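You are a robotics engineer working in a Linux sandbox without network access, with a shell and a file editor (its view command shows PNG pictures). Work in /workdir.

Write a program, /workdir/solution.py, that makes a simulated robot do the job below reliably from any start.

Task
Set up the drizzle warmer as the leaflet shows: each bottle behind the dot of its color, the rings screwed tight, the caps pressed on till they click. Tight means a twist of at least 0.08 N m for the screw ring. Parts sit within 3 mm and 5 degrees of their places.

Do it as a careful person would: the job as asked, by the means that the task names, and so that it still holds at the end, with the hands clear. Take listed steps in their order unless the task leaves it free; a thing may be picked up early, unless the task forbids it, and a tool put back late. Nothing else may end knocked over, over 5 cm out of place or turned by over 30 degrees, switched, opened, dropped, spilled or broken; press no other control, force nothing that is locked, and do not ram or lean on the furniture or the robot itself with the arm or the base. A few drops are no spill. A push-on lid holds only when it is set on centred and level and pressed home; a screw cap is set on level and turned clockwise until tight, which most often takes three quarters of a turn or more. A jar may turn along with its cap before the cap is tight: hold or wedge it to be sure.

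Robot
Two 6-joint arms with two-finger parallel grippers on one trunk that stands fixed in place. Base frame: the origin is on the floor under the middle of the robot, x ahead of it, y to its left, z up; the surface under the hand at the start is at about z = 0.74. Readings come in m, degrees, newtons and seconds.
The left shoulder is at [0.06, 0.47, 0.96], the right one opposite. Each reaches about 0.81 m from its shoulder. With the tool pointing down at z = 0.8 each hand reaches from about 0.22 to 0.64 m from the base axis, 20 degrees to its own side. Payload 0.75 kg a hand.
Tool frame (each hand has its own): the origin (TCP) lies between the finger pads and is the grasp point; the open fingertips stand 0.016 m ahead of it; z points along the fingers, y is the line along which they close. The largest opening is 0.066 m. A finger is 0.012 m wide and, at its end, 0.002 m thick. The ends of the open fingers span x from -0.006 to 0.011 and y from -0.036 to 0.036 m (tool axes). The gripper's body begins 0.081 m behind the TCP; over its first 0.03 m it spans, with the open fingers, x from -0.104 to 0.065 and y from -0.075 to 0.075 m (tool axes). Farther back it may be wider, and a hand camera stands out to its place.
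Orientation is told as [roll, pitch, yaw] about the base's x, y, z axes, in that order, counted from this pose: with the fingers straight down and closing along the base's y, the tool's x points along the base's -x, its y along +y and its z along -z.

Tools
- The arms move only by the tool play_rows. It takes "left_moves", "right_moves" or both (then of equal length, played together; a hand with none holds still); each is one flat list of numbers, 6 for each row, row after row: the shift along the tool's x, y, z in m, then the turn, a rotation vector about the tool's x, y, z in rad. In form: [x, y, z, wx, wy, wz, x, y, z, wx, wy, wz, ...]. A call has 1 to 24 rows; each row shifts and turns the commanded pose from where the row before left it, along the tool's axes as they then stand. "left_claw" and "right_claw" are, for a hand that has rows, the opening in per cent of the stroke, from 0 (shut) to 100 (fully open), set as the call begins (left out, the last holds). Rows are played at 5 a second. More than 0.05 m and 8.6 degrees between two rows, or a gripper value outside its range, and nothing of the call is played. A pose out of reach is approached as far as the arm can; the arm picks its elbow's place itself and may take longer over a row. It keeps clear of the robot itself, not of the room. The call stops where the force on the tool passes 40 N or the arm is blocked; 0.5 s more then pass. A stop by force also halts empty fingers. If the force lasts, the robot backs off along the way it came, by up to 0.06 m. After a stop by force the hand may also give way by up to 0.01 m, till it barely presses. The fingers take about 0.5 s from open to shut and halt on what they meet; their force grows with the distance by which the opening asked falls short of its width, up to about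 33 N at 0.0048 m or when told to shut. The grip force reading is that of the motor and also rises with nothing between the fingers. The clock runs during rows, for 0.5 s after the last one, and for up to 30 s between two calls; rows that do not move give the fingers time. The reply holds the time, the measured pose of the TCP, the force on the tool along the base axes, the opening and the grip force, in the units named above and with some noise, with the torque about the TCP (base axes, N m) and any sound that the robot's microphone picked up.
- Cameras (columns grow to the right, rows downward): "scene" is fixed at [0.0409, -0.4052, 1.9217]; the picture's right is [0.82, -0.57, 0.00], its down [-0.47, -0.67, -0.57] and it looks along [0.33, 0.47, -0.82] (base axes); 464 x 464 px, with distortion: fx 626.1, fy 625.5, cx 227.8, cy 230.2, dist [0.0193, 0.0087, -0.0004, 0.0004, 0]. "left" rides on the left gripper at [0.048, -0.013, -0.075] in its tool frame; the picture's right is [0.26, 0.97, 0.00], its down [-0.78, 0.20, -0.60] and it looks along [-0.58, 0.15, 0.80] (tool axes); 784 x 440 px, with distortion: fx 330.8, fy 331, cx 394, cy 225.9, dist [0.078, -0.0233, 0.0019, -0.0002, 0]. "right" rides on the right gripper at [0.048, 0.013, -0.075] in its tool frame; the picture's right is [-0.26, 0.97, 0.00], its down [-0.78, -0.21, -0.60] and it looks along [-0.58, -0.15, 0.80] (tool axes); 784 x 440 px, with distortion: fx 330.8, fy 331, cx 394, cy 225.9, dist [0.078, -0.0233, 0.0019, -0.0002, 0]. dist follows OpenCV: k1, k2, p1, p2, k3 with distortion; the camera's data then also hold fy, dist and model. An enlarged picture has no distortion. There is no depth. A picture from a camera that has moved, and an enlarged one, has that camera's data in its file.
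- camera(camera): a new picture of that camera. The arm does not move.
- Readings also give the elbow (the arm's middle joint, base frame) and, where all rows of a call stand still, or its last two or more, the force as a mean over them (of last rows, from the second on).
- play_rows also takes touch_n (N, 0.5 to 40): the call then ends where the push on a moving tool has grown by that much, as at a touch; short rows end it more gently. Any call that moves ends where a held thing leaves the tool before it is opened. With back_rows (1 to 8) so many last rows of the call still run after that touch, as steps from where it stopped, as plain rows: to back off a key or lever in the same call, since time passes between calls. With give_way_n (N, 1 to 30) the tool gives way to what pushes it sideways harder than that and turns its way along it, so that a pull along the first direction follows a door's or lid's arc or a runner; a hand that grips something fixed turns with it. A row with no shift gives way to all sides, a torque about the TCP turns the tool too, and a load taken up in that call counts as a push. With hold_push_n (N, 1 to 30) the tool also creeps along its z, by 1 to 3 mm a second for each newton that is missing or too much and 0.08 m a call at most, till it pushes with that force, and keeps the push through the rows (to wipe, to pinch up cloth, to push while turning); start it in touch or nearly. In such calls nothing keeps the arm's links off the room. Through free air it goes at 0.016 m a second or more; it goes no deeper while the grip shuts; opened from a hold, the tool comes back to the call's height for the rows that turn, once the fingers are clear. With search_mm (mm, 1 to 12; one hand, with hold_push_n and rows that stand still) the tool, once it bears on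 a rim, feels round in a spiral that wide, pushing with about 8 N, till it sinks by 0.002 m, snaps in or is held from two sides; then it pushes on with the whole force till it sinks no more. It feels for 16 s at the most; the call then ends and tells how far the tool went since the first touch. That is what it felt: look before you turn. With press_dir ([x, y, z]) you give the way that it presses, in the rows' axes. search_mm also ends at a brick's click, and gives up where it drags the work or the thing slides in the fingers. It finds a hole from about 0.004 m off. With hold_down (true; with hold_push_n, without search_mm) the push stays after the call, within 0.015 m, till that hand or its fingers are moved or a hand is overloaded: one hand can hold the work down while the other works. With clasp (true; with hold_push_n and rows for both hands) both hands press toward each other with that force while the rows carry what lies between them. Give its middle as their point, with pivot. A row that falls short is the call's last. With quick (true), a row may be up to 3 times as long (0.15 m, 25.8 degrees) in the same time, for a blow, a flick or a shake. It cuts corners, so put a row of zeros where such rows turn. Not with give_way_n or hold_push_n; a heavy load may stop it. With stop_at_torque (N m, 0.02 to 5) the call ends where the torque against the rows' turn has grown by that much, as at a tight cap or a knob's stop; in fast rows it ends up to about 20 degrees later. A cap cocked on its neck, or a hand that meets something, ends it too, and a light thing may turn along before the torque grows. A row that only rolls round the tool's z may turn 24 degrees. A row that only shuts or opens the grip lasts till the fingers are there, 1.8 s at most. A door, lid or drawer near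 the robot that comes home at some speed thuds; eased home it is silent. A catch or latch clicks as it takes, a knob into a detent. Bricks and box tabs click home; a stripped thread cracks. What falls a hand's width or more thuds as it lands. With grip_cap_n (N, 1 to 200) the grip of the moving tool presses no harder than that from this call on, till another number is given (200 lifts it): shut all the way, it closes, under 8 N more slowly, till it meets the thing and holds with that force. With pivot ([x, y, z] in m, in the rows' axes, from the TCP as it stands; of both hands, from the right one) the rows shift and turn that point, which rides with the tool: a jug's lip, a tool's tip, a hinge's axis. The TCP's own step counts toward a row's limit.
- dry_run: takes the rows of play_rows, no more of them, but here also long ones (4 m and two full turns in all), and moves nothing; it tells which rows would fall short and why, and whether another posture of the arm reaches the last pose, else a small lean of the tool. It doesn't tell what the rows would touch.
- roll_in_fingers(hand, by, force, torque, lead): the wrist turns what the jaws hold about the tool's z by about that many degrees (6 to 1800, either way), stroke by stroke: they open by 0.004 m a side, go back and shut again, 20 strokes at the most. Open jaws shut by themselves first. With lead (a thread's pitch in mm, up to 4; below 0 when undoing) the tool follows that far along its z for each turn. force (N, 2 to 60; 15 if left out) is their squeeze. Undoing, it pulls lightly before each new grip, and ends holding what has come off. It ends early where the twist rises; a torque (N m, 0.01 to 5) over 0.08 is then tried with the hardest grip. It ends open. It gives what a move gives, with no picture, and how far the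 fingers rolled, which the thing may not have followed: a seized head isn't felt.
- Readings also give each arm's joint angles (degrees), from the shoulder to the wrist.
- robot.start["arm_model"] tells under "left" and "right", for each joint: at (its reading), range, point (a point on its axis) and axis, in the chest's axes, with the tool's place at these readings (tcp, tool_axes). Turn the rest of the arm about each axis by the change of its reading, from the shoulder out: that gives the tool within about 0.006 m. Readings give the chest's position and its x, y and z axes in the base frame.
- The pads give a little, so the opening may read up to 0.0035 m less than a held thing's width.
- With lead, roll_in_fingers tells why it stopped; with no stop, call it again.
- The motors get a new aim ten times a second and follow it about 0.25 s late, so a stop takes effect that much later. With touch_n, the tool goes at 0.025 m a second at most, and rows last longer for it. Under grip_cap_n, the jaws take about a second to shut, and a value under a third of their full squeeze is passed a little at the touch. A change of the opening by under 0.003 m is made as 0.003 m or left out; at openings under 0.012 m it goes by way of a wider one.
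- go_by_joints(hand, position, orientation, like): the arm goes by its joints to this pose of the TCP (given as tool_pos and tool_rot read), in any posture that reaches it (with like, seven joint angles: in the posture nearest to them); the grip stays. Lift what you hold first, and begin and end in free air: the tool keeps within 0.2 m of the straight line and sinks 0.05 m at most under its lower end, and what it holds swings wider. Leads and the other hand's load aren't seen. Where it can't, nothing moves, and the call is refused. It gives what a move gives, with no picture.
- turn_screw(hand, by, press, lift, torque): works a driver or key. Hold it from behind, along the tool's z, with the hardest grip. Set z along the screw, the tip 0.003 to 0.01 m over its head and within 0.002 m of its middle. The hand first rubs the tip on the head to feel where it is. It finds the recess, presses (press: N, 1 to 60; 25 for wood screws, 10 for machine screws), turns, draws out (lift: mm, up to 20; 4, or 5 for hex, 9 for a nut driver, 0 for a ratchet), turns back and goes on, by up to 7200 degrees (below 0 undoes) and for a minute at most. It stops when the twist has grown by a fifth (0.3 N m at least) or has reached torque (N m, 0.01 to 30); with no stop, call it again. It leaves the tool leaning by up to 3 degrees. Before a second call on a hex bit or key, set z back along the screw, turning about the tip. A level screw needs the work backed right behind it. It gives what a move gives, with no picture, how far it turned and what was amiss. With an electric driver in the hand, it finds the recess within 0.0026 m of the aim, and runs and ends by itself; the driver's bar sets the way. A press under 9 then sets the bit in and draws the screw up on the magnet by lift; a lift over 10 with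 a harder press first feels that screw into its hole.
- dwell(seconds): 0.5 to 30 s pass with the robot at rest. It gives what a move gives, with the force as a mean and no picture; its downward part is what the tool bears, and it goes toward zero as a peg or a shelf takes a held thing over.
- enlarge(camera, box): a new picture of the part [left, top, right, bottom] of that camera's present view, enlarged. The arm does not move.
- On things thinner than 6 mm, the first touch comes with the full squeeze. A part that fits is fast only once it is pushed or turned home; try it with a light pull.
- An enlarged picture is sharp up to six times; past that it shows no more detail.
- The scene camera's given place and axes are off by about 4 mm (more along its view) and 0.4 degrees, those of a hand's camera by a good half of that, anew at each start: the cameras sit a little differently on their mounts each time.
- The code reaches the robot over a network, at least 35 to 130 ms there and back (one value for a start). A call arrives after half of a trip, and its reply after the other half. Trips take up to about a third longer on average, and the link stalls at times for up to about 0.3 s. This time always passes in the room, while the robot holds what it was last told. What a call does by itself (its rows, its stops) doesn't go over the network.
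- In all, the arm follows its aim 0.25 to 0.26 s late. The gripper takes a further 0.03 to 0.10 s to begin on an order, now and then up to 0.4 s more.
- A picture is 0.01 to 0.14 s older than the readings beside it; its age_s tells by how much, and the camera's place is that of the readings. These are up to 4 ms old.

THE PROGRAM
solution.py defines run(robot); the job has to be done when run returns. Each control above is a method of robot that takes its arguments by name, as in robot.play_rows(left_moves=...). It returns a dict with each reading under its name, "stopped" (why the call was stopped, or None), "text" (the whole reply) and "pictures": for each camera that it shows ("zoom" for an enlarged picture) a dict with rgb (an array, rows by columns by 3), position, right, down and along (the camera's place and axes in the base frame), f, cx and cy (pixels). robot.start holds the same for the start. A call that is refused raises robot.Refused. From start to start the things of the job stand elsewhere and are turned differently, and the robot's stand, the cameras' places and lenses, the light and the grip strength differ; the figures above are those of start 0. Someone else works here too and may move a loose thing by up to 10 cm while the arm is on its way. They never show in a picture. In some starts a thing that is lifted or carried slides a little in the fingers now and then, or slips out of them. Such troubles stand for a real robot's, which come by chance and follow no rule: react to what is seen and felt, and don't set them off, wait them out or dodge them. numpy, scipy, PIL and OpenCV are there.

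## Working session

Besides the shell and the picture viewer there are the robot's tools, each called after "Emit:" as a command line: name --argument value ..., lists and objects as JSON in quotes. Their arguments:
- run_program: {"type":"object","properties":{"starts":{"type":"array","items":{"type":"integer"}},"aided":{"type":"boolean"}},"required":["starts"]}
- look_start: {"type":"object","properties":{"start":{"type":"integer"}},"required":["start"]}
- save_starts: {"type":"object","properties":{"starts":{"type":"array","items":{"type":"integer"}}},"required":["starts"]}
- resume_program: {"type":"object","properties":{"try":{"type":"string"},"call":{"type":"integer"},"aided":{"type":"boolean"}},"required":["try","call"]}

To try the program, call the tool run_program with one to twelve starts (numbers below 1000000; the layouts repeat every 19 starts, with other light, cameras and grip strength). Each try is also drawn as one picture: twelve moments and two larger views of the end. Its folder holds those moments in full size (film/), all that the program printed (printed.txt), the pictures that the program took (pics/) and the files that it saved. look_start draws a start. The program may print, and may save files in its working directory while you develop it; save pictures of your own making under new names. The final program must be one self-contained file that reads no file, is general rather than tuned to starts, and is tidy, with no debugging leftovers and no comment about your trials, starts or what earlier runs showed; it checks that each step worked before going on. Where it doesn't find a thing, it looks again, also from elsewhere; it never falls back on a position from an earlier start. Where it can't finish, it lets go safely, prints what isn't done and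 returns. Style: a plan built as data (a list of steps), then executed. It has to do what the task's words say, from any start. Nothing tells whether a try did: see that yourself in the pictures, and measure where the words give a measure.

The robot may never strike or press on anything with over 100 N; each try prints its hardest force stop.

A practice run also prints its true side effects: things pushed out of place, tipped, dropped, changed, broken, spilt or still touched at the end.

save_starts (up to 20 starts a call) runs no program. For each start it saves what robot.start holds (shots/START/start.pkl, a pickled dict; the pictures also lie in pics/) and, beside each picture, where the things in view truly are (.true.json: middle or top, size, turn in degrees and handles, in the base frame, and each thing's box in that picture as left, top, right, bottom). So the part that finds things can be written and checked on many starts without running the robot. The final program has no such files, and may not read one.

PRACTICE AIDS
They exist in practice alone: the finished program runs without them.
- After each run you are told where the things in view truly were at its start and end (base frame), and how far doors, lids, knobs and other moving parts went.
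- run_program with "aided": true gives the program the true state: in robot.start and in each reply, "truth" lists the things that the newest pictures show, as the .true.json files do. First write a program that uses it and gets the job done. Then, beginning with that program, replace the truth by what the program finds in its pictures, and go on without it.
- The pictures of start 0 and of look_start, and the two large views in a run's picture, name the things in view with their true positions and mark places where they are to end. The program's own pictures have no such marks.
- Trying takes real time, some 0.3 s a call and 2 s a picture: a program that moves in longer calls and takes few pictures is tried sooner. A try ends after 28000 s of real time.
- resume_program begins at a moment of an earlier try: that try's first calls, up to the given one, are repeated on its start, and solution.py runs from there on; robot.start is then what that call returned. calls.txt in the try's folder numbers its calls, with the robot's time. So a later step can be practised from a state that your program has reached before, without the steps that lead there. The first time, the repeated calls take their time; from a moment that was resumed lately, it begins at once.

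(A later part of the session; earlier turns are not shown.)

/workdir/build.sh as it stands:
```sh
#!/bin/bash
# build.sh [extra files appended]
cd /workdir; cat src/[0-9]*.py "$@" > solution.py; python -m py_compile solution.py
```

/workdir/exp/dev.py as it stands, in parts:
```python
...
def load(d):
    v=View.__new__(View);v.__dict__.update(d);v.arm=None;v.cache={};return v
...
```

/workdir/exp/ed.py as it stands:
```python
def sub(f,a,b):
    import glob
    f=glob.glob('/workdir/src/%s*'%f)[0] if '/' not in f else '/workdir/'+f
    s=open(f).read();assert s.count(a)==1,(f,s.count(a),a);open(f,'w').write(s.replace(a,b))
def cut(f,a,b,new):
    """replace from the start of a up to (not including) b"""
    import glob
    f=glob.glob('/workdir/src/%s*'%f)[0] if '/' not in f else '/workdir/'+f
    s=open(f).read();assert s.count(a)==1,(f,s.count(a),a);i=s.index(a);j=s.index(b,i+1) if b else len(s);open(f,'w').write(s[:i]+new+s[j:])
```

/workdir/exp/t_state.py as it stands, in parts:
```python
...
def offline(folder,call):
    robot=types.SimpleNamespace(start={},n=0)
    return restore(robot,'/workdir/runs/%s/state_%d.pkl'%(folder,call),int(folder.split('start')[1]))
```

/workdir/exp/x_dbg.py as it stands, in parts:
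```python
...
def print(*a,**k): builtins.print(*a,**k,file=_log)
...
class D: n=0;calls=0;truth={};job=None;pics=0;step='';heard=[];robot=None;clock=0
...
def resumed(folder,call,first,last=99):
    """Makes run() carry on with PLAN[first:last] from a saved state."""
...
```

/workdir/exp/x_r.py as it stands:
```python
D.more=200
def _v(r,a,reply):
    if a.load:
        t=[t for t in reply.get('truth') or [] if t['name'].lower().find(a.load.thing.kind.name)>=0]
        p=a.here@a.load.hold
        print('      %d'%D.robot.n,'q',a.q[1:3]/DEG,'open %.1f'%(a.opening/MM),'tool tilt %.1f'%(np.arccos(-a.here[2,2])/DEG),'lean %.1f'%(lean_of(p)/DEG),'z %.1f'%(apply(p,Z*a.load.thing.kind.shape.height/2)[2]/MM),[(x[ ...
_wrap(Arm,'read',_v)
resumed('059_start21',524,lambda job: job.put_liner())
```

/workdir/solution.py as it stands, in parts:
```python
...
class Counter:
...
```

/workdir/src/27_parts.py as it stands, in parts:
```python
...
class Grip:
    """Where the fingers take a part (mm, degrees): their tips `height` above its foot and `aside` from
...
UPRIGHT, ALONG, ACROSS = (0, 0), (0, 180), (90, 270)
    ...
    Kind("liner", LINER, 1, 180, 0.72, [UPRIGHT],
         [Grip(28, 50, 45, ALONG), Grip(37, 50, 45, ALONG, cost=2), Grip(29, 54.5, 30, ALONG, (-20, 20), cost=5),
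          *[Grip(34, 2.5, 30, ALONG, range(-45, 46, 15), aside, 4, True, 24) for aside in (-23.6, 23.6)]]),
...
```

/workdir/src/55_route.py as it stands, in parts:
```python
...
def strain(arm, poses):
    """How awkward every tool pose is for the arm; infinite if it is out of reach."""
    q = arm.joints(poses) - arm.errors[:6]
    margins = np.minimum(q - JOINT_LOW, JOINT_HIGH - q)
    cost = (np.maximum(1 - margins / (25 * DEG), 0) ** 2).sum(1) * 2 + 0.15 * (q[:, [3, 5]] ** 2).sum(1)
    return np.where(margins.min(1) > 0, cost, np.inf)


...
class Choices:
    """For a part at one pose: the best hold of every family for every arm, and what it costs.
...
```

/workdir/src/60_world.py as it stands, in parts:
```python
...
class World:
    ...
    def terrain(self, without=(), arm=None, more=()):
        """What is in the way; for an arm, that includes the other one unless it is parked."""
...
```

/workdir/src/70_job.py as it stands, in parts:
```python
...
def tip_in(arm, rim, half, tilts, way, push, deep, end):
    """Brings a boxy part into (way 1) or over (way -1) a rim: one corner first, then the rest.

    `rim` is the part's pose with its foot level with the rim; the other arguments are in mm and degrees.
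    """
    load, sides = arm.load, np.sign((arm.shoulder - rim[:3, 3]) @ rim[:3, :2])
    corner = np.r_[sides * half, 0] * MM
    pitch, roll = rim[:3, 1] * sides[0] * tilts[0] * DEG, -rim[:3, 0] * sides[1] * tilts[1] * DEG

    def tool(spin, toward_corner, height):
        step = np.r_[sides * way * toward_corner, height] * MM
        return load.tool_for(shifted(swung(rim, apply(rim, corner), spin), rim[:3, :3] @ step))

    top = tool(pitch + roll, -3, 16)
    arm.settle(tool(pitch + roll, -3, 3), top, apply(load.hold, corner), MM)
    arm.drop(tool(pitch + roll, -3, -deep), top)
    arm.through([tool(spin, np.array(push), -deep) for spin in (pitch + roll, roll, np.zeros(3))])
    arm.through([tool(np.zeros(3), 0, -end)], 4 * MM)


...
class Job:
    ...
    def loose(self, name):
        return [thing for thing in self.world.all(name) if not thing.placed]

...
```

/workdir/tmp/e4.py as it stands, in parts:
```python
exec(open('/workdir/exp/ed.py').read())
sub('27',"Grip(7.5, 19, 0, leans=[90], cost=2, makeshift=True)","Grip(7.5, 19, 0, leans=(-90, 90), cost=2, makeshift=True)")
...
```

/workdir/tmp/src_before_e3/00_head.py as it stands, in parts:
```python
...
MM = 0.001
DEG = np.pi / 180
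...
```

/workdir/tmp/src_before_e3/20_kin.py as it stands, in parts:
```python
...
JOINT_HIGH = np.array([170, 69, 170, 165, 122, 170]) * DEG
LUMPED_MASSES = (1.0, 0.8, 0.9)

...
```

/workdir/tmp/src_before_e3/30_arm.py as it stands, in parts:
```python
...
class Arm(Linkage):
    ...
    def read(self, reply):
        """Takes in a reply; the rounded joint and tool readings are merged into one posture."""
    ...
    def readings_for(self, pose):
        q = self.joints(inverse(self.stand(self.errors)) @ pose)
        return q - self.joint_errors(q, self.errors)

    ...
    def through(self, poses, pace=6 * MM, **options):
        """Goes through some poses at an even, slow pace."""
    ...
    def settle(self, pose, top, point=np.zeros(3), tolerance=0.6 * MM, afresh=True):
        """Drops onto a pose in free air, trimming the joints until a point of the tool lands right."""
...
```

```bash
cd /workdir && sed -n 1,110p runs/062*/log.txt | cut -c1-200
```

```text
  take liner left [ 469.0  209.5  762.6] lean 0 pitch 0 * cost 6.3 -> seat call 524
    f1 take liner sup 0.97 sh 0.64 d [ 0.1  0.8  0.3] [ 0.0  0.0  0.1]
      542 q [  29.9  102.0] open 50.9 tool tilt 19.8 lean 0.3 z 781.2 [(11, [0.476, 0.207, 0.776])] F [ 3.4 -2.5 -8.9]
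    took 50.9 off [-0.6  0.0 -0.5]
      543 q [ 20.0  94.2] open 50.9 tool tilt 19.8 lean 0.3 z 890.3 [(11, [0.486, 0.197, 0.885])] F [ -0.1  -0.3 -10.1]
      544 q [ 19.9  94.1] open 50.9 tool tilt 19.8 lean 0.3 z 890.7 [(11, [0.486, 0.197, 0.885])] F [ 1.4 -1.7 -9.2]
    f2 check_hold liner sup 0.28 sh 0.64 d [-0.0  1.1 -2.8] [ 1.5  1.0  0.3]
    f3 check_hold liner sup 0.20 sh 0.66 d [ 0.2  0.6 -0.6] [ 1.4 -1.0 -0.1]
    f4 check_hold liner sup 0.62 sh 0.66 d [ 1.7  1.2  0.3] [ 1.2 -4.9  0.4]
    f5 check_hold liner sup 0.66 sh 0.66 d [ 1.8  1.1 -0.2] [ 1.3 -4.4  0.4]
    f6 check_hold liner sup 0.74 sh 0.66 d [ 1.2 -0.1 -3.1] [ 0.5 -2.4  0.2]
    f7 check_hold liner sup 0.73 sh 0.66 d [ 0.4  0.0 -3.4] [ 0.8 -0.7  0.3]
    f8 check_hold liner sup 0.60 sh 0.66 d [-0.0  1.5 -1.2] [ 1.8  0.1  0.5]
    f9 check_hold liner sup 0.58 sh 0.66 d [ 0.9  1.8 -2.7] [ 2.4 -0.1  0.6]
    f10 check_hold liner sup 0.60 sh 0.66 d [ 0.9  1.4 -4.2] [ 2.0  0.7  0.6]
    f11 check_hold liner sup 0.45 sh 0.66 d [ 1.4  1.2 -3.9] [ 1.5 -0.7  0.7]
    f12 sight warmer sup 0.90 sh 0.22 d [-0.2  0.5 -0.1] [ 0.0  0.0 -0.2]
      546 q [ 60.7  27.5] open 50.9 tool tilt 8.5 lean 0.7 z 842.4 [(1, [0.612, 0.177, 0.84])] F [-24.0  12.4  -3.2]
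    ! 547 left stopped (left hand): the force on the tool passed its limit at 40 N (the readings are from
      547 q [ 57.2  38.9] open 50.9 tool tilt 11.8 lean 2.7 z 820.3 [(4, [0.618, 0.174, 0.818])] F [-23.8  13.1  -2.2]
      548 q [ 50.5  49.3] open 50.9 tool tilt 19.2 lean 10.1 z 840.7 [(11, [0.627, 0.169, 0.838])] F [ 26.0 -13.6  -3.0]
      549 q [ 50.2  52.8] open 50.9 tool tilt 18.4 lean 9.3 z 824.9 [(10, [0.621, 0.172, 0.822])] F [11.5 -5.4  1.1]
      550 q [ 50.3  53.5] open 50.9 tool tilt 19.0 lean 9.9 z 821.2 [(11, [0.622, 0.171, 0.819])] F [ 3.4 -2.1  2.9]
      551 q [ 50.1  50.8] open 50.9 tool tilt 19.1 lean 10.0 z 837.1 [(11, [0.625, 0.17, 0.835])] F [  3.0  -1.1 -10.0]
      552 q [ 50.1  52.8] open 50.9 tool tilt 18.7 lean 9.6 z 826.1 [(10, [0.621, 0.171, 0.824])] F [13.5 -7.9 -2.5]
      553 q [ 50.2  53.2] open 50.9 tool tilt 19.4 lean 10.3 z 824.4 [(11, [0.623, 0.17, 0.822])] F [ 3.5 -1.9  4.1]
      554 q [ 50.0  50.8] open 50.9 tool tilt 19.2 lean 10.2 z 838.0 [(11, [0.625, 0.169, 0.835])] F [ 1.2 -0.1 -8.7]
      555 q [ 50.1  52.9] open 50.9 tool tilt 18.6 lean 9.5 z 825.7 [(10, [0.621, 0.171, 0.823])] F [11.1 -6.3  0.1]
      556 q [ 50.9  53.5] open 50.6 tool tilt 18.9 lean 9.8 z 814.9 [(11, [0.622, 0.17, 0.813])] F [-3.0  2.5  4.0]
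      557 q [ 65.9  23.3] open 50.2 tool tilt 10.4 lean 1.3 z 811.2 [(5, [0.623, 0.172, 0.801])] F [-15.2   8.6   0.5]
      558 q [ 67.7  20.8] open 49.9 tool tilt 9.4 lean 0.3 z 804.6 [(5, [0.623, 0.171, 0.8])] F [-0.8 -0.1  4.6]
    tip_in [-0.3 -0.8 -8.2] [-0.1 -0.2 -0.2] F [-0.8 -0.1  4.6]
      559 q [ 67.2  22.9] open 49.9 tool tilt 9.5 lean 0.4 z 799.6 [(5, [0.623, 0.17, 0.795])] F [12.7 -6.8 13.3]
      560 q [ 67.2  24.4] open 50.2 tool tilt 9.6 lean 0.6 z 791.7 [(4, [0.623, 0.17, 0.788])] F [12.4 -7.6 11.5]
      561 q [ 67.3  24.6] open 50.2 tool tilt 9.6 lean 0.6 z 789.1 [(3, [0.623, 0.17, 0.785])] F [ 3.7 -4.0 10.0]
      562 q [ 67.7  24.1] open 50.2 tool tilt 9.5 lean 0.5 z 787.6 [(3, [0.623, 0.17, 0.784])] F [-29.9  15.4   5.6]
    lower miss [-0.3  1.5  0.7] F [-29.9  15.4   5.6]
      563 q [ 67.8  24.0] open 50.2 tool tilt 9.6 lean 0.5 z 787.6 [(3, [0.623, 0.17, 0.784])] F [-29.0  15.4   3.4]
    f13 check_hold liner sup 0.94 sh 0.66 d [ 0.5  0.2 -3.1] [ 0.3 -1.0  0.3]
    f14 check_hold liner sup 0.95 sh 0.66 d [-0.3  0.1 -3.4] [ 0.6  0.4  0.3]
    f15 check_hold liner sup 0.95 sh 0.66 d [-1.3  0.0 -3.7] [ 1.0  2.1  0.2]
    f16 check_hold liner sup 0.91 sh 0.66 d [-1.5  0.0 -4.2] [ 1.1  2.8  0.2]
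    f17 check_hold liner sup 0.62 sh 0.66 d [ 0.3  0.7 -3.4] [ 0.9 -0.4  0.4]
      565 q [ 67.7  23.8] open 50.2 tool tilt 9.6 lean 2.7 z 785.9 [(3, [0.623, 0.17, 0.785])] F [ 7.7 -4.9  0.1]
    f18 leave_in_well liner sup 0.91 sh 0.65 d [ 0.1 -0.7  1.1] [ 0.3  0.1  0.0]
calls 569 clock 685.2 real 31
```

```bash
cd /workdir && python - <<'EOF'
exec(open('exp/ed.py').read())
sub('27','Grip(29, 54.5, 30, ALONG, (-20, 20), cost=5)','Grip(33, 52, 30, ALONG, (-14, 14), cost=5)')
sub('70','''    `rim` is the part's pose with its foot level with the rim; the other arguments are in mm and degrees.
''','''    `rim` is the part's pose with its foot level with the rim; the other arguments are in mm and degrees.
    At the end of the arm's reach the part keeps some of its tilt.
''')
sub('70','''    top = tool(pitch + roll, -3, 16)
''','''    top = tool(pitch + roll, -3, 16)
    shares = np.linspace(0, 0.6, 7)
    fine = np.isfinite(strain(arm, np.array([tool(roll * share, 0, -end) for share in shares])))
    level = roll * shares[fine].min(initial=shares[-1])
''')
sub('70','''for spin in (pitch + roll, roll, np.zeros(3))])
    arm.through([tool(np.zeros(3), 0, -end)], 4 * MM)''','''for spin in (pitch + roll, roll, level)])
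    arm.through([tool(level, 0, -end)], 4 * MM)''')
EOF
./build.sh exp/x_dbg.py exp/x_r.py
```

```text
(no output)
```

Emit:
resume_program --try "059_start21" --call 524 --aided true

```text
start 21: the program ran to its end; ended at 688 s after 49 calls; force stops 0; side effects: none; picture: runs/063_start21/film.png
truly, at the start (base frame, m): drizzle warmer middle [0.611, 0.174, 0.765], turned -103.0 degrees; warmer liner middle [0.474, 0.207, 0.763], turned -93.0 degrees; warmer cover middle [0.361, 0.216, 0.746], turned -84.0 degrees; pink candy bottle middle [0.512, 0.404, 0.795], turned -82.0 degrees; piping nozzle middle [0.544, -0.175, 0.756], turned 97.0 degrees; white candy bottle middle [0.416, 0.409, 0.795], turned -77.0 degrees; piping nozzle middle [0.329, -0.038, 0.756], turned 142.0 degrees; chocolate bottle middle [0.457, 0.471, 0.795], turned -85.0 degrees; piping nozzle middle [0.443, 0.052, 0.756], turned -176.0 degrees; blue candy bottle middle [0.337, 0.392, 0.795], turned -88.0 degrees; piping nozzle middle [0.652, -0.077, 0.756], turned -81.0 degrees; candy thermometer middle [0.43, 0.535, 0.749], turned -72.0 degrees; screw ring middle [0.357, 0.022, 0.747], turned -79.0 degrees; tip cap middle [0.486, -0.209, 0.749], turned -74.0 degrees; screw ring middle [0.414, -0.035, 0.747], turned -79.0 degrees; tip cap middle [0.448, -0.17, 0.749], turned -90.0 degrees
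truly, at the end (base frame, m): drizzle warmer middle [0.612, 0.173, 0.765], turned -103.0 degrees; warmer liner middle [0.625, 0.171, 0.779], turned -103.0 degrees; warmer cover middle [0.361, 0.216, 0.746], turned -84.0 degrees; pink candy bottle middle [0.512, 0.404, 0.795], turned -82.0 degrees; piping nozzle middle [0.544, -0.175, 0.756], turned 97.0 degrees; white candy bottle middle [0.416, 0.409, 0.795], turned -77.0 degrees; piping nozzle middle [0.329, -0.038, 0.756], turned 142.0 degrees; chocolate bottle middle [0.457, 0.471, 0.795], turned -85.0 degrees; piping nozzle middle [0.443, 0.052, 0.756], turned -176.0 degrees; blue candy bottle middle [0.337, 0.392, 0.795], turned -88.0 degrees; piping nozzle middle [0.652, -0.077, 0.756], turned -81.0 degrees; candy thermometer middle [0.43, 0.535, 0.749], turned -72.0 degrees; screw ring middle [0.357, 0.022, 0.747], turned -79.0 degrees; tip cap middle [0.486, -0.209, 0.749], turned -74.0 degrees; screw ring middle [0.414, -0.035, 0.747], turned -79.0 degrees; tip cap middle [0.448, -0.17, 0.749], turned -90.0 degrees
```

```bash
cd /workdir && sed -n 1,110p runs/063*/log.txt | cut -c1-200
```

```text
  take liner left [ 469.0  209.5  762.6] lean 0 pitch 7 * cost 6.8 -> seat call 524
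    f1 take liner sup 0.88 sh 0.63 d [ 0.2  0.7  0.1] [ 0.0  0.0 -0.0]
      541 q [  29.1  101.3] open 50.9 tool tilt 15.5 lean 0.4 z 779.5 [(5, [0.473, 0.209, 0.778])] F [  0.0   0.9 -10.7]
    took 50.9 off [-0.3  0.0 -0.3]
      542 q [ 15.3  99.2] open 50.9 tool tilt 15.6 lean 0.2 z 890.9 [(5, [0.453, 0.209, 0.889])] F [ 3.4 -2.4 -8.6]
      543 q [ 15.2  99.2] open 50.9 tool tilt 15.6 lean 0.2 z 891.3 [(5, [0.453, 0.209, 0.889])] F [ 3.7 -2.2 -8.4]
    f2 check_hold liner sup 0.63 sh 0.66 d [-0.5  0.4 -0.2] [ 0.1 -0.8 -0.3]
    f3 check_hold liner sup 0.93 sh 0.66 d [-0.5  0.7 -0.9] [ 0.4 -0.2 -0.6]
    f4 check_hold liner sup 0.96 sh 0.66 d [-1.3  0.5 -1.4] [ 0.7  1.1 -0.9]
    f5 check_hold liner sup 0.98 sh 0.66 d [-2.1  0.2 -1.9] [ 1.1  2.5 -1.2]
    f6 check_hold liner sup 0.98 sh 0.66 d [-3.2  0.2 -2.3] [ 1.5  4.2 -1.4]
    f7 check_hold liner sup 0.60 sh 0.66 d [-2.0  1.8 -2.4] [ 2.6  2.4 -0.7]
    f8 check_hold liner sup 0.50 sh 0.66 d [-2.6  1.6 -2.9] [ 2.9  3.5 -1.0]
    f9 sight warmer sup 0.95 sh 0.34 d [ 0.0  0.1  0.0] [ 0.0  0.0 -0.1]
      545 q [ 59.7  28.9] open 50.9 tool tilt 11.6 lean 0.5 z 843.0 [(0, [0.618, 0.174, 0.843])] F [-25.6  11.5  -3.1]
      546 q [ 48.1  53.8] open 50.9 tool tilt 21.9 lean 10.5 z 841.3 [(11, [0.626, 0.169, 0.841])] F [ 25.7 -12.9  -5.4]
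      547 q [ 48.0  56.1] open 50.9 tool tilt 21.2 lean 9.7 z 829.2 [(10, [0.621, 0.171, 0.829])] F [ 7.0 -3.3  0.0]
      548 q [ 48.3  57.2] open 50.9 tool tilt 21.3 lean 9.8 z 821.2 [(10, [0.621, 0.171, 0.821])] F [ 2.3  0.2  3.0]
    drop miss [ 1.7 -1.1  3.6]
      549 q [ 48.1  54.4] open 50.9 tool tilt 21.5 lean 10.1 z 838.1 [(10, [0.625, 0.17, 0.838])] F [ 1.4  0.0 -8.2]
      550 q [ 48.2  56.2] open 50.9 tool tilt 21.1 lean 9.7 z 827.4 [(10, [0.621, 0.171, 0.827])] F [13.3 -6.5  0.1]
      551 q [ 48.2  57.4] open 50.9 tool tilt 21.8 lean 10.4 z 822.0 [(11, [0.622, 0.171, 0.822])] F [ 4.9 -2.7  2.4]
      552 q [ 47.9  54.3] open 50.9 tool tilt 21.7 lean 10.4 z 840.2 [(10, [0.626, 0.17, 0.84])] F [ 1.9 -1.0 -9.0]
      553 q [ 48.0  55.5] open 50.9 tool tilt 21.2 lean 9.8 z 833.0 [(10, [0.622, 0.171, 0.833])] F [ 9.9 -5.1  1.8]
      554 q [ 48.2  56.5] open 50.9 tool tilt 21.8 lean 10.4 z 826.3 [(11, [0.623, 0.17, 0.826])] F [ 2.9 -1.6  3.1]
      555 q [ 47.7  54.8] open 50.9 tool tilt 21.9 lean 10.4 z 839.8 [(11, [0.625, 0.169, 0.839])] F [ 1.3 -0.2 -9.4]
      556 q [ 47.8  56.0] open 50.9 tool tilt 21.4 lean 10.0 z 832.3 [(10, [0.622, 0.171, 0.832])] F [10.1 -5.0  1.4]
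      557 q [ 48.4  56.7] open 50.9 tool tilt 21.3 lean 9.9 z 822.6 [(10, [0.622, 0.171, 0.822])] F [-10.7   5.5  -0.7]
    settle left [ 1.3 -1.5  1.7]
      558 q [ 47.9  54.4] open 50.9 tool tilt 21.7 lean 10.3 z 840.3 [(10, [0.625, 0.17, 0.84])] F [ 1.9  0.2 -8.7]
      559 q [ 47.9  55.7] open 50.9 tool tilt 21.3 lean 9.9 z 832.6 [(10, [0.622, 0.171, 0.832])] F [ 9.1 -4.2  1.5]
      560 q [ 48.7  57.3] open 50.9 tool tilt 21.7 lean 10.2 z 817.0 [(10, [0.623, 0.17, 0.817])] F [ 4.1 -1.5  3.4]
      561 q [ 61.7  32.3] open 49.6 tool tilt 12.1 lean 0.1 z 805.1 [(4, [0.624, 0.171, 0.798])] F [-22.0   8.7  -2.1]
      562 q [ 63.3  30.6] open 49.6 tool tilt 11.7 lean 0.3 z 797.2 [(3, [0.624, 0.171, 0.79])] F [-25.1  12.9  -1.6]
    tip_in [ -1.2   0.8 -15.7] [ 0.2  0.3  0.1] F [-25.1  12.9  -1.6]
      563 q [ 64.4  29.9] open 49.6 tool tilt 11.4 lean 0.6 z 789.2 [(3, [0.625, 0.171, 0.782])] F [-26.4  13.6  -0.4]
      564 q [ 64.6  29.6] open 49.6 tool tilt 11.4 lean 0.6 z 788.8 [(3, [0.625, 0.171, 0.782])] F [-27.0  13.5   4.9]
      565 q [ 64.8  29.5] open 49.6 tool tilt 11.4 lean 0.6 z 787.0 [(3, [0.625, 0.171, 0.78])] F [-25.3  12.3   7.1]
      566 q [ 64.9  29.4] open 49.6 tool tilt 11.5 lean 0.6 z 786.8 [(3, [0.625, 0.171, 0.78])] F [-21.0  11.6   9.3]
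    lower miss [ 0.3 -0.5 -1.8] F [-21.0  11.6   9.3]
      567 q [ 64.9  29.4] open 49.6 tool tilt 11.5 lean 0.6 z 786.8 [(3, [0.625, 0.171, 0.78])] F [-21.0  10.4   9.5]
    f10 check_hold liner sup 0.78 sh 0.66 d [-0.9  0.6 -4.9] [ 0.6  1.4  0.1]
    f11 check_hold liner sup 0.89 sh 0.66 d [-1.4  0.5 -5.5] [ 0.8  2.4 -0.2]
    f12 check_hold liner sup 0.93 sh 0.66 d [-1.9  0.2 -6.1] [ 1.0  3.2 -0.5]
    f13 check_hold liner sup 0.84 sh 0.66 d [-2.7  0.1 -5.4] [ 1.6  3.0 -0.2]
    f14 check_hold liner sup 0.49 sh 0.66 d [-0.5  2.1 -0.8] [ 2.3  0.8 -0.3]
      569 q [ 65.0  28.3] open 49.6 tool tilt 11.4 lean 0.7 z 785.2 [(2, [0.625, 0.171, 0.784])] F [-25.2  13.0  -0.8]
    f15 leave_in_well liner sup 0.85 sh 0.63 d [ 1.2 -0.8  1.2] [ 0.4  0.2  0.2]
calls 573 clock 687.5 real 36
```

```bash
cd /workdir && python - <<'EOF'
import pickle
for s in (0,2,15):
    S=pickle.load(open('shots/%d/start.pkl'%s,'rb'));print(S['arm_model']['left']['range'])
EOF
```

```text
[[-175.0, 175.0], [-104.0, 70.0], [0.0, 0.0], [2.0, 178.0], [-175.0, 175.0], [-105.0, 126.0], [-175.0, 175.0]]
[[-175.0, 175.0], [-104.0, 70.0], [0.0, 0.0], [2.0, 178.0], [-175.0, 175.0], [-105.0, 126.0], [-175.0, 175.0]]
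[[-175.0, 175.0], [-104.0, 70.0], [0.0, 0.0], [2.0, 178.0], [-175.0, 175.0], [-105.0, 126.0], [-175.0, 175.0]]
```

```bash
cd /workdir && python - <<'EOF'
exec(open('exp/ed.py').read())
sub('27','Grip(33, 52, 30, ALONG, (-14, 14), cost=5)','Grip(33, 51.5, 30, ALONG, (-14, 14), cost=5)')
sub('20','''LUMPED_MASSES''' + ''' = (1.0''','''SHOULDER_STOP = 67.5 * DEG
LUMPED_MASSES = (1.0''')
cut('70','''    shares = np.linspace(0, 0.6, 7)''','''    arm.settle(tool(pitch''','''    level = next((spin for spin in np.outer(np.arange(6) / 10, roll)
                  if arm.readings_for(tool(spin, 0, -end))[1] < SHOULDER_STOP), 0.6 * roll)
''')
EOF
./build.sh exp/x_dbg.py exp/x_r.py; sed -n '/^def tip_in/,/^def set_on/p' src/70_job.py; python - <<'EOF'
exec(open('/workdir/exp/t_state.py').read())
for folder,call,name in (('059_start34',2032,'cap'),('059_start36',1704,'thermometer')):
    job=offline(folder,call);w=job.world
    p=job.loose(name)[0];p.lost=False
    c=Choices(w.arms,p.kind,p.pose,w.terrain([p]),.05,24*DEG);print(name,c.cost.min(1))
EOF
```

```text
def tip_in(arm, rim, half, tilts, way, push, deep, end):
    """Brings a boxy part into (way 1) or over (way -1) a rim: one corner first, then the rest.

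    `rim` is the part's pose with its foot level with the rim; the other arguments are in mm and degrees.
    At the end of the arm's reach the part keeps some of its tilt.
    """
    load, sides = arm.load, np.sign((arm.shoulder - rim[:3, 3]) @ rim[:3, :2])
    corner = np.r_[sides * half, 0] * MM
    pitch, roll = rim[:3, 1] * sides[0] * tilts[0] * DEG, -rim[:3, 0] * sides[1] * tilts[1] * DEG

    def tool(spin, toward_corner, height):
        step = np.r_[sides * way * toward_corner, height] * MM
        return load.tool_for(shifted(swung(rim, apply(rim, corner), spin), rim[:3, :3] @ step))

    top = tool(pitch + roll, -3, 16)
    level = next((spin for spin in np.outer(np.arange(6) / 10, roll)
                  if arm.readings_for(tool(spin, 0, -end))[1] < SHOULDER_STOP), 0.6 * roll)
    arm.settle(tool(pitch + roll, -3, 3), top, apply(load.hold, corner), MM)
    arm.drop(tool(pitch + roll, -3, -deep), top)
    arm.through([tool(spin, np.array(push), -deep) for spin in (pitch + roll, roll, level)])
    arm.through([tool(level, 0, -end)], 4 * MM)


def set_on(arm, pose, deep, aim):
cap [ inf  1.8]
thermometer [ 12.3   inf]
```

```bash
cd /workdir && grep -n "^== \(2[01]\|1[789]\)" runs/059_start36/log.txt runs/059_start34/log.txt | cut -c1-140; cat > exp/x_r.py <<'EOF'
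D.more=700
resumed('059_start36',1704,21)
EOF
./build.sh exp/x_dbg.py exp/x_r.py
```

```text
runs/059_start36/log.txt:224:== 17 cap pressed onto bottle 1 call 1070 t 1309 cpu 77 mem 291
runs/059_start36/log.txt:233:== 18 cap pressed onto bottle 2 call 1115 t 1354 cpu 77 mem 227
runs/059_start36/log.txt:246:== 19 cap pressed onto bottle 3 call 1185 t 1422 cpu 79 mem 246
runs/059_start36/log.txt:264:== 20 cap pressed onto bottle 4 call 1288 t 1532 cpu 83 mem 242
runs/059_start36/log.txt:282:== 21 thermometer into its hole call 1381 t 1630 cpu 87 mem 245
runs/059_start36/log.txt:329:== 21 thermometer into its hole call 1627 t 1853 cpu 92 mem 269
runs/059_start36/log.txt:334:== 21 thermometer into its hole call 1634 t 1860 cpu 92 mem 245
runs/059_start36/log.txt:343:== 21 thermometer into its hole call 1673 t 1907 cpu 97 mem 290
runs/059_start36/log.txt:349:== 21 thermometer into its hole call 1689 t 1925 cpu 100 mem 291
runs/059_start36/log.txt:355:== 21 thermometer into its hole call 1704 t 1942 cpu 103 mem 290
runs/059_start34/log.txt:242:== 17 cap pressed onto bottle 1 call 1776 t 2500 cpu 90 mem 239
runs/059_start34/log.txt:255:== 18 cap pressed onto bottle 2 call 1864 t 2594 cpu 91 mem 229
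runs/059_start34/log.txt:269:== 19 cap pressed onto bottle 3 call 1940 t 2674 cpu 92 mem 242
runs/059_start34/log.txt:282:== 20 cap pressed onto bottle 4 call 2011 t 2751 cpu 93 mem 255
runs/059_start34/log.txt:284:== 20 cap pressed onto bottle 4 call 2014 t 2755 cpu 94 mem 264
runs/059_start34/log.txt:289:== 20 cap pressed onto bottle 4 call 2032 t 2778 cpu 97 mem 283
runs/059_start34/log.txt:294:== 20 cap pressed onto bottle 4 call 2047 t 2797 cpu 100 mem 277
runs/059_start34/log.txt:299:== 20 cap pressed onto bottle 4 call 2062 t 2815 cpu 103 mem 277
runs/059_start34/log.txt:311:== 20 cap pressed onto bottle 4 call 2105 t 2860 cpu 106 mem 273
runs/059_start34/log.txt:330:== 21 thermometer into its hole call 2206 t 2978 cpu 110 mem 277
```

Emit:
resume_program --try "059_start36" --call 1704 --aided true

```text
start 36: the program ran to its end; ended at 2070 s after 119 calls; force stops 0; side effects: none; picture: runs/064_start36/film.png
truly, at the start (base frame, m): drizzle warmer middle [0.483, 0.211, 0.765], turned -90.0 degrees; warmer liner middle [0.358, 0.18, 0.763], turned -90.0 degrees; warmer cover middle [0.26, 0.203, 0.746], turned 94.0 degrees; pink candy bottle middle [0.384, 0.387, 0.795], turned 141.0 degrees; piping nozzle middle [0.268, 0.041, 0.756], turned -5.0 degrees; piping nozzle middle [0.344, -0.034, 0.756], turned 88.0 degrees; chocolate bottle middle [0.427, 0.49, 0.795], turned -88.0 degrees; piping nozzle middle [0.45, -0.006, 0.756], turned -141.0 degrees; blue candy bottle middle [0.257, 0.482, 0.795], turned -93.0 degrees; piping nozzle middle [0.296, -0.031, 0.756], turned 3.0 degrees; candy thermometer middle [0.473, 0.562, 0.749], turned -60.0 degrees; screw ring middle [0.258, -0.086, 0.747], turned -123.0 degrees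; tip cap middle [0.244, -0.155, 0.747], turned -177.0 degrees; screw ring middle [0.352, -0.104, 0.747], turned -80.0 degrees; tip cap middle [0.317, -0.158, 0.747], turned 175.0 degrees; screw ring middle [0.514, -0.026, 0.747], turned -103.0 degrees
truly, at the end (base frame, m): drizzle warmer middle [0.483, 0.211, 0.765], turned -91.0 degrees; warmer liner middle [0.496, 0.211, 0.779], turned -91.0 degrees; warmer cover middle [0.496, 0.211, 0.8], turned 89.0 degrees; pink candy bottle middle [0.498, 0.294, 0.815], turned 89.0 degrees; white candy bottle middle [0.497, 0.239, 0.815], turned -91.0 degrees; piping nozzle middle [0.496, 0.183, 0.878], turned 117.0 degrees; chocolate bottle middle [0.496, 0.183, 0.815], turned -91.0 degrees; piping nozzle middle [0.495, 0.126, 0.878], turned -122.0 degrees; blue candy bottle middle [0.495, 0.127, 0.815], turned -91.0 degrees; candy thermometer middle [0.496, 0.076, 0.796], turned 132.0 degrees; tip cap middle [0.495, 0.126, 0.896], turned -69.0 degrees; screw ring middle [0.497, 0.239, 0.86], turned -94.0 degrees; screw ring middle [0.495, 0.127, 0.86], turned -143.0 degrees; tip cap middle [0.498, 0.295, 0.896], turned -39.0 degrees; screw ring middle [0.496, 0.183, 0.86], turned -94.0 degrees; warmer leaflet middle [0.744, 0.174, 0.873], turned -83.0 degrees
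```

```bash
cd /workdir; sed -n 1,110p runs/064*/log.txt | cut -c1-200
```

```text
== 21 thermometer into its hole call 1704 t 0 cpu 2 mem 109
    find thermometer [(0.52, 79)]
    f143 sightings probe sup 0.00 sh 0.00 d [ 0.0  0.0  0.0] [ 0.0  0.0  0.0]
    find thermometer []
    find thermometer [(0.46, 79)]
    f144 sightings probe sup 0.00 sh 0.00 d [ 0.0  0.0  0.0] [ 0.0  0.0  0.0]
    find thermometer []
  inspect thermometer [ 479.5  617.1  748.9] True [ 478.2  570.9  748.8] lean 79
  take thermometer left [ 478.2  570.9  748.8] lean 79 pitch 38  cost 5.5 -> seat call 1737
    f145 take probe sup 0.74 sh 1.00 d [ 2.2 -0.7  0.0] [ 0.0 -0.0  0.1]
    took 26.8 off [ 0.1  0.0 -0.5]
    f146 check_hold probe sup 0.76 sh 0.80 d [ 1.1  0.3 -0.7] [-0.2 -0.2  0.0]
    f147 check_hold probe sup 0.76 sh 0.81 d [-4.4 -2.8 -1.0] [-2.6  4.0  0.2]
    f148 check_hold probe sup 0.75 sh 0.80 d [ 6.7  3.4 -1.0] [ 2.2 -4.5 -0.1]
    f149 check_hold probe sup 0.67 sh 0.80 d [ 9.1  4.3 -1.2] [ 3.3 -6.9  0.0]
    f150 sight warmer sup 0.84 sh 0.42 d [-0.1 -0.0  0.0] [ 0.0  0.0  0.0]
    f151 aim_at_hole mouth sup 0.85 sh 1.00 d [-0.5  0.3 -0.0] [ 0.0  0.0  0.0]
    settle left [ 0.6  0.1  0.4]
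    drop miss [-0.8  0.9 -4.7]
    set_on [ 1.1 -1.2 -1.3] F [ 0.8 -3.9  7.7]
    f152 check_hold probe sup 0.79 sh 0.80 d [-0.2  0.1  0.0] [-0.0  0.2  0.0]
    f153 check_hold probe sup 0.71 sh 0.82 d [-4.5 -2.1 -0.6] [-1.8  3.7 -0.0]
    f154 check_hold probe sup 0.79 sh 0.80 d [ 5.4  3.3 -0.1] [ 2.4 -4.0 -0.0]
    f155 check_hold probe sup 0.54 sh 0.80 d [ 8.6  4.5 -1.8] [ 3.7 -6.8  0.1]
    set_on [ 2.3  1.2 -4.7] F [ 2.3 -3.4  4.7]
    lower miss [-2.2 -0.7 -2.0] F [-2.1  4.1  8.2]
    f156 check_hold probe sup 0.67 sh 0.79 d [-0.3  0.0 -0.1] [-0.1  0.3  0.0]
    f157 check_hold probe sup 0.62 sh 0.80 d [-4.9 -2.2 -0.9] [-2.1  4.1  0.2]
    f158 check_hold probe sup 0.67 sh 0.80 d [ 5.3  3.2 -0.1] [ 2.4 -4.0 -0.1]
    f159 check_hold probe sup 0.46 sh 0.80 d [ 6.9  3.4 -1.5] [ 2.9 -5.7  0.0]
    f160 put_thermometer probe sup 0.58 sh 1.00 d [ 0.1  0.3 -0.3] [ 0.2  1.1  0.0]
calls 1823 clock 2070.0 real 116
```

```bash
cd /workdir && ./build.sh && cat exp/sum.sh exp/odd.py; python -m pyflakes solution.py 2>&1 | head; python - <<'EOF'
import re,collections
s=open('/workdir/solution.py').read()
words=collections.Counter(re.findall(r'[A-Za-z_]\w*',s))
print([w for w in set(re.findall(r'^\s*(?:def|class) (\w+)',s,re.M))|set(re.findall(r'\b[A-Z][A-Z_]{2,}\b',s)) if words[w]==1])
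print(max(len(l) for l in s.splitlines()), len(s.splitlines()))
EOF
```

```text
#!/bin/bash
# sum.sh RUN : setbacks and oddities per start
for d in $(ls -d /workdir/runs/$1_start* | sort -V); do f=$d/log.txt; [ -f $f ] || f=$d/printed.txt
echo "# ${d##*/}: $(grep -v '^ \|^==\|^Not done' $f | cut -c1-110 | sed 's/^[a-z0-9 -]*: //' | uniq -c | sed 's/^ *1 //; s/^ *//' | tr '\n' ';' | cut -c1-${2:-600})"; done
import re,sys,glob,os
for d in sorted(glob.glob('/workdir/runs/%s_start*'%sys.argv[1]),key=lambda d:int(d.split('start')[1])):
    if len(sys.argv)>2 and d.split('start')[1] not in sys.argv[2:]: continue
    f=d+'/log.txt' if os.path.exists(d+'/log.txt') else d+'/printed.txt';L=open(f).read().split('\n');step='';out=[];n={}
    for l in L:
        if l.startswith('=='): step=l.split()[1];call=l.split('call ')[1].split()[0];n={};continue
        m=re.match(r'\s+(f\d+) (\w+) (\w+) sup (\S+) sh \S+ d \[(.*?)\] \[(.*?)\]',l)
        if m:
            t,r=[[float(x) for x in m[k].split()] for k in(5,6)]
            if step=='0': continue
            if float(m[4])<.45 or max(map(abs,t))>3 or max(map(abs,r[:2]))>4: out.append('%s:%s %s %s %s %s %s'%(step,m[1],m[2],m[3],m[4],[round(x) for x in t],[round(x) for x in r]))
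        for k in('set_on','tip_in'):
            if l.strip().startswith(k):
                n[k]=n.get(k,0)+1
                if n[k]>1 and step!='0': out.append('%s:%s#%d'%(step,k,n[k]))
        if 'pressed False' in l or 'stopped' in l and step!='0': out.append(step+':'+l.strip()[:60])
        if l.startswith('    yaw') and abs(float(l.split()[1]))>3: out.append(step+':'+l.strip())
    print('#',d.split('_')[-1],'; '.join(out).replace(', ',','))
python3.13: No module named pyflakes
['at_height', 'RANSAC', 'MORPH_CROSS', 'BORDER_REPLICATE', 'BORDER_CONSTANT', 'INTER_AREA', 'RED_IN', 'SIFT', '__call__', 'INTER_NEAREST', 'MORPH_RECT']
136 2803
```

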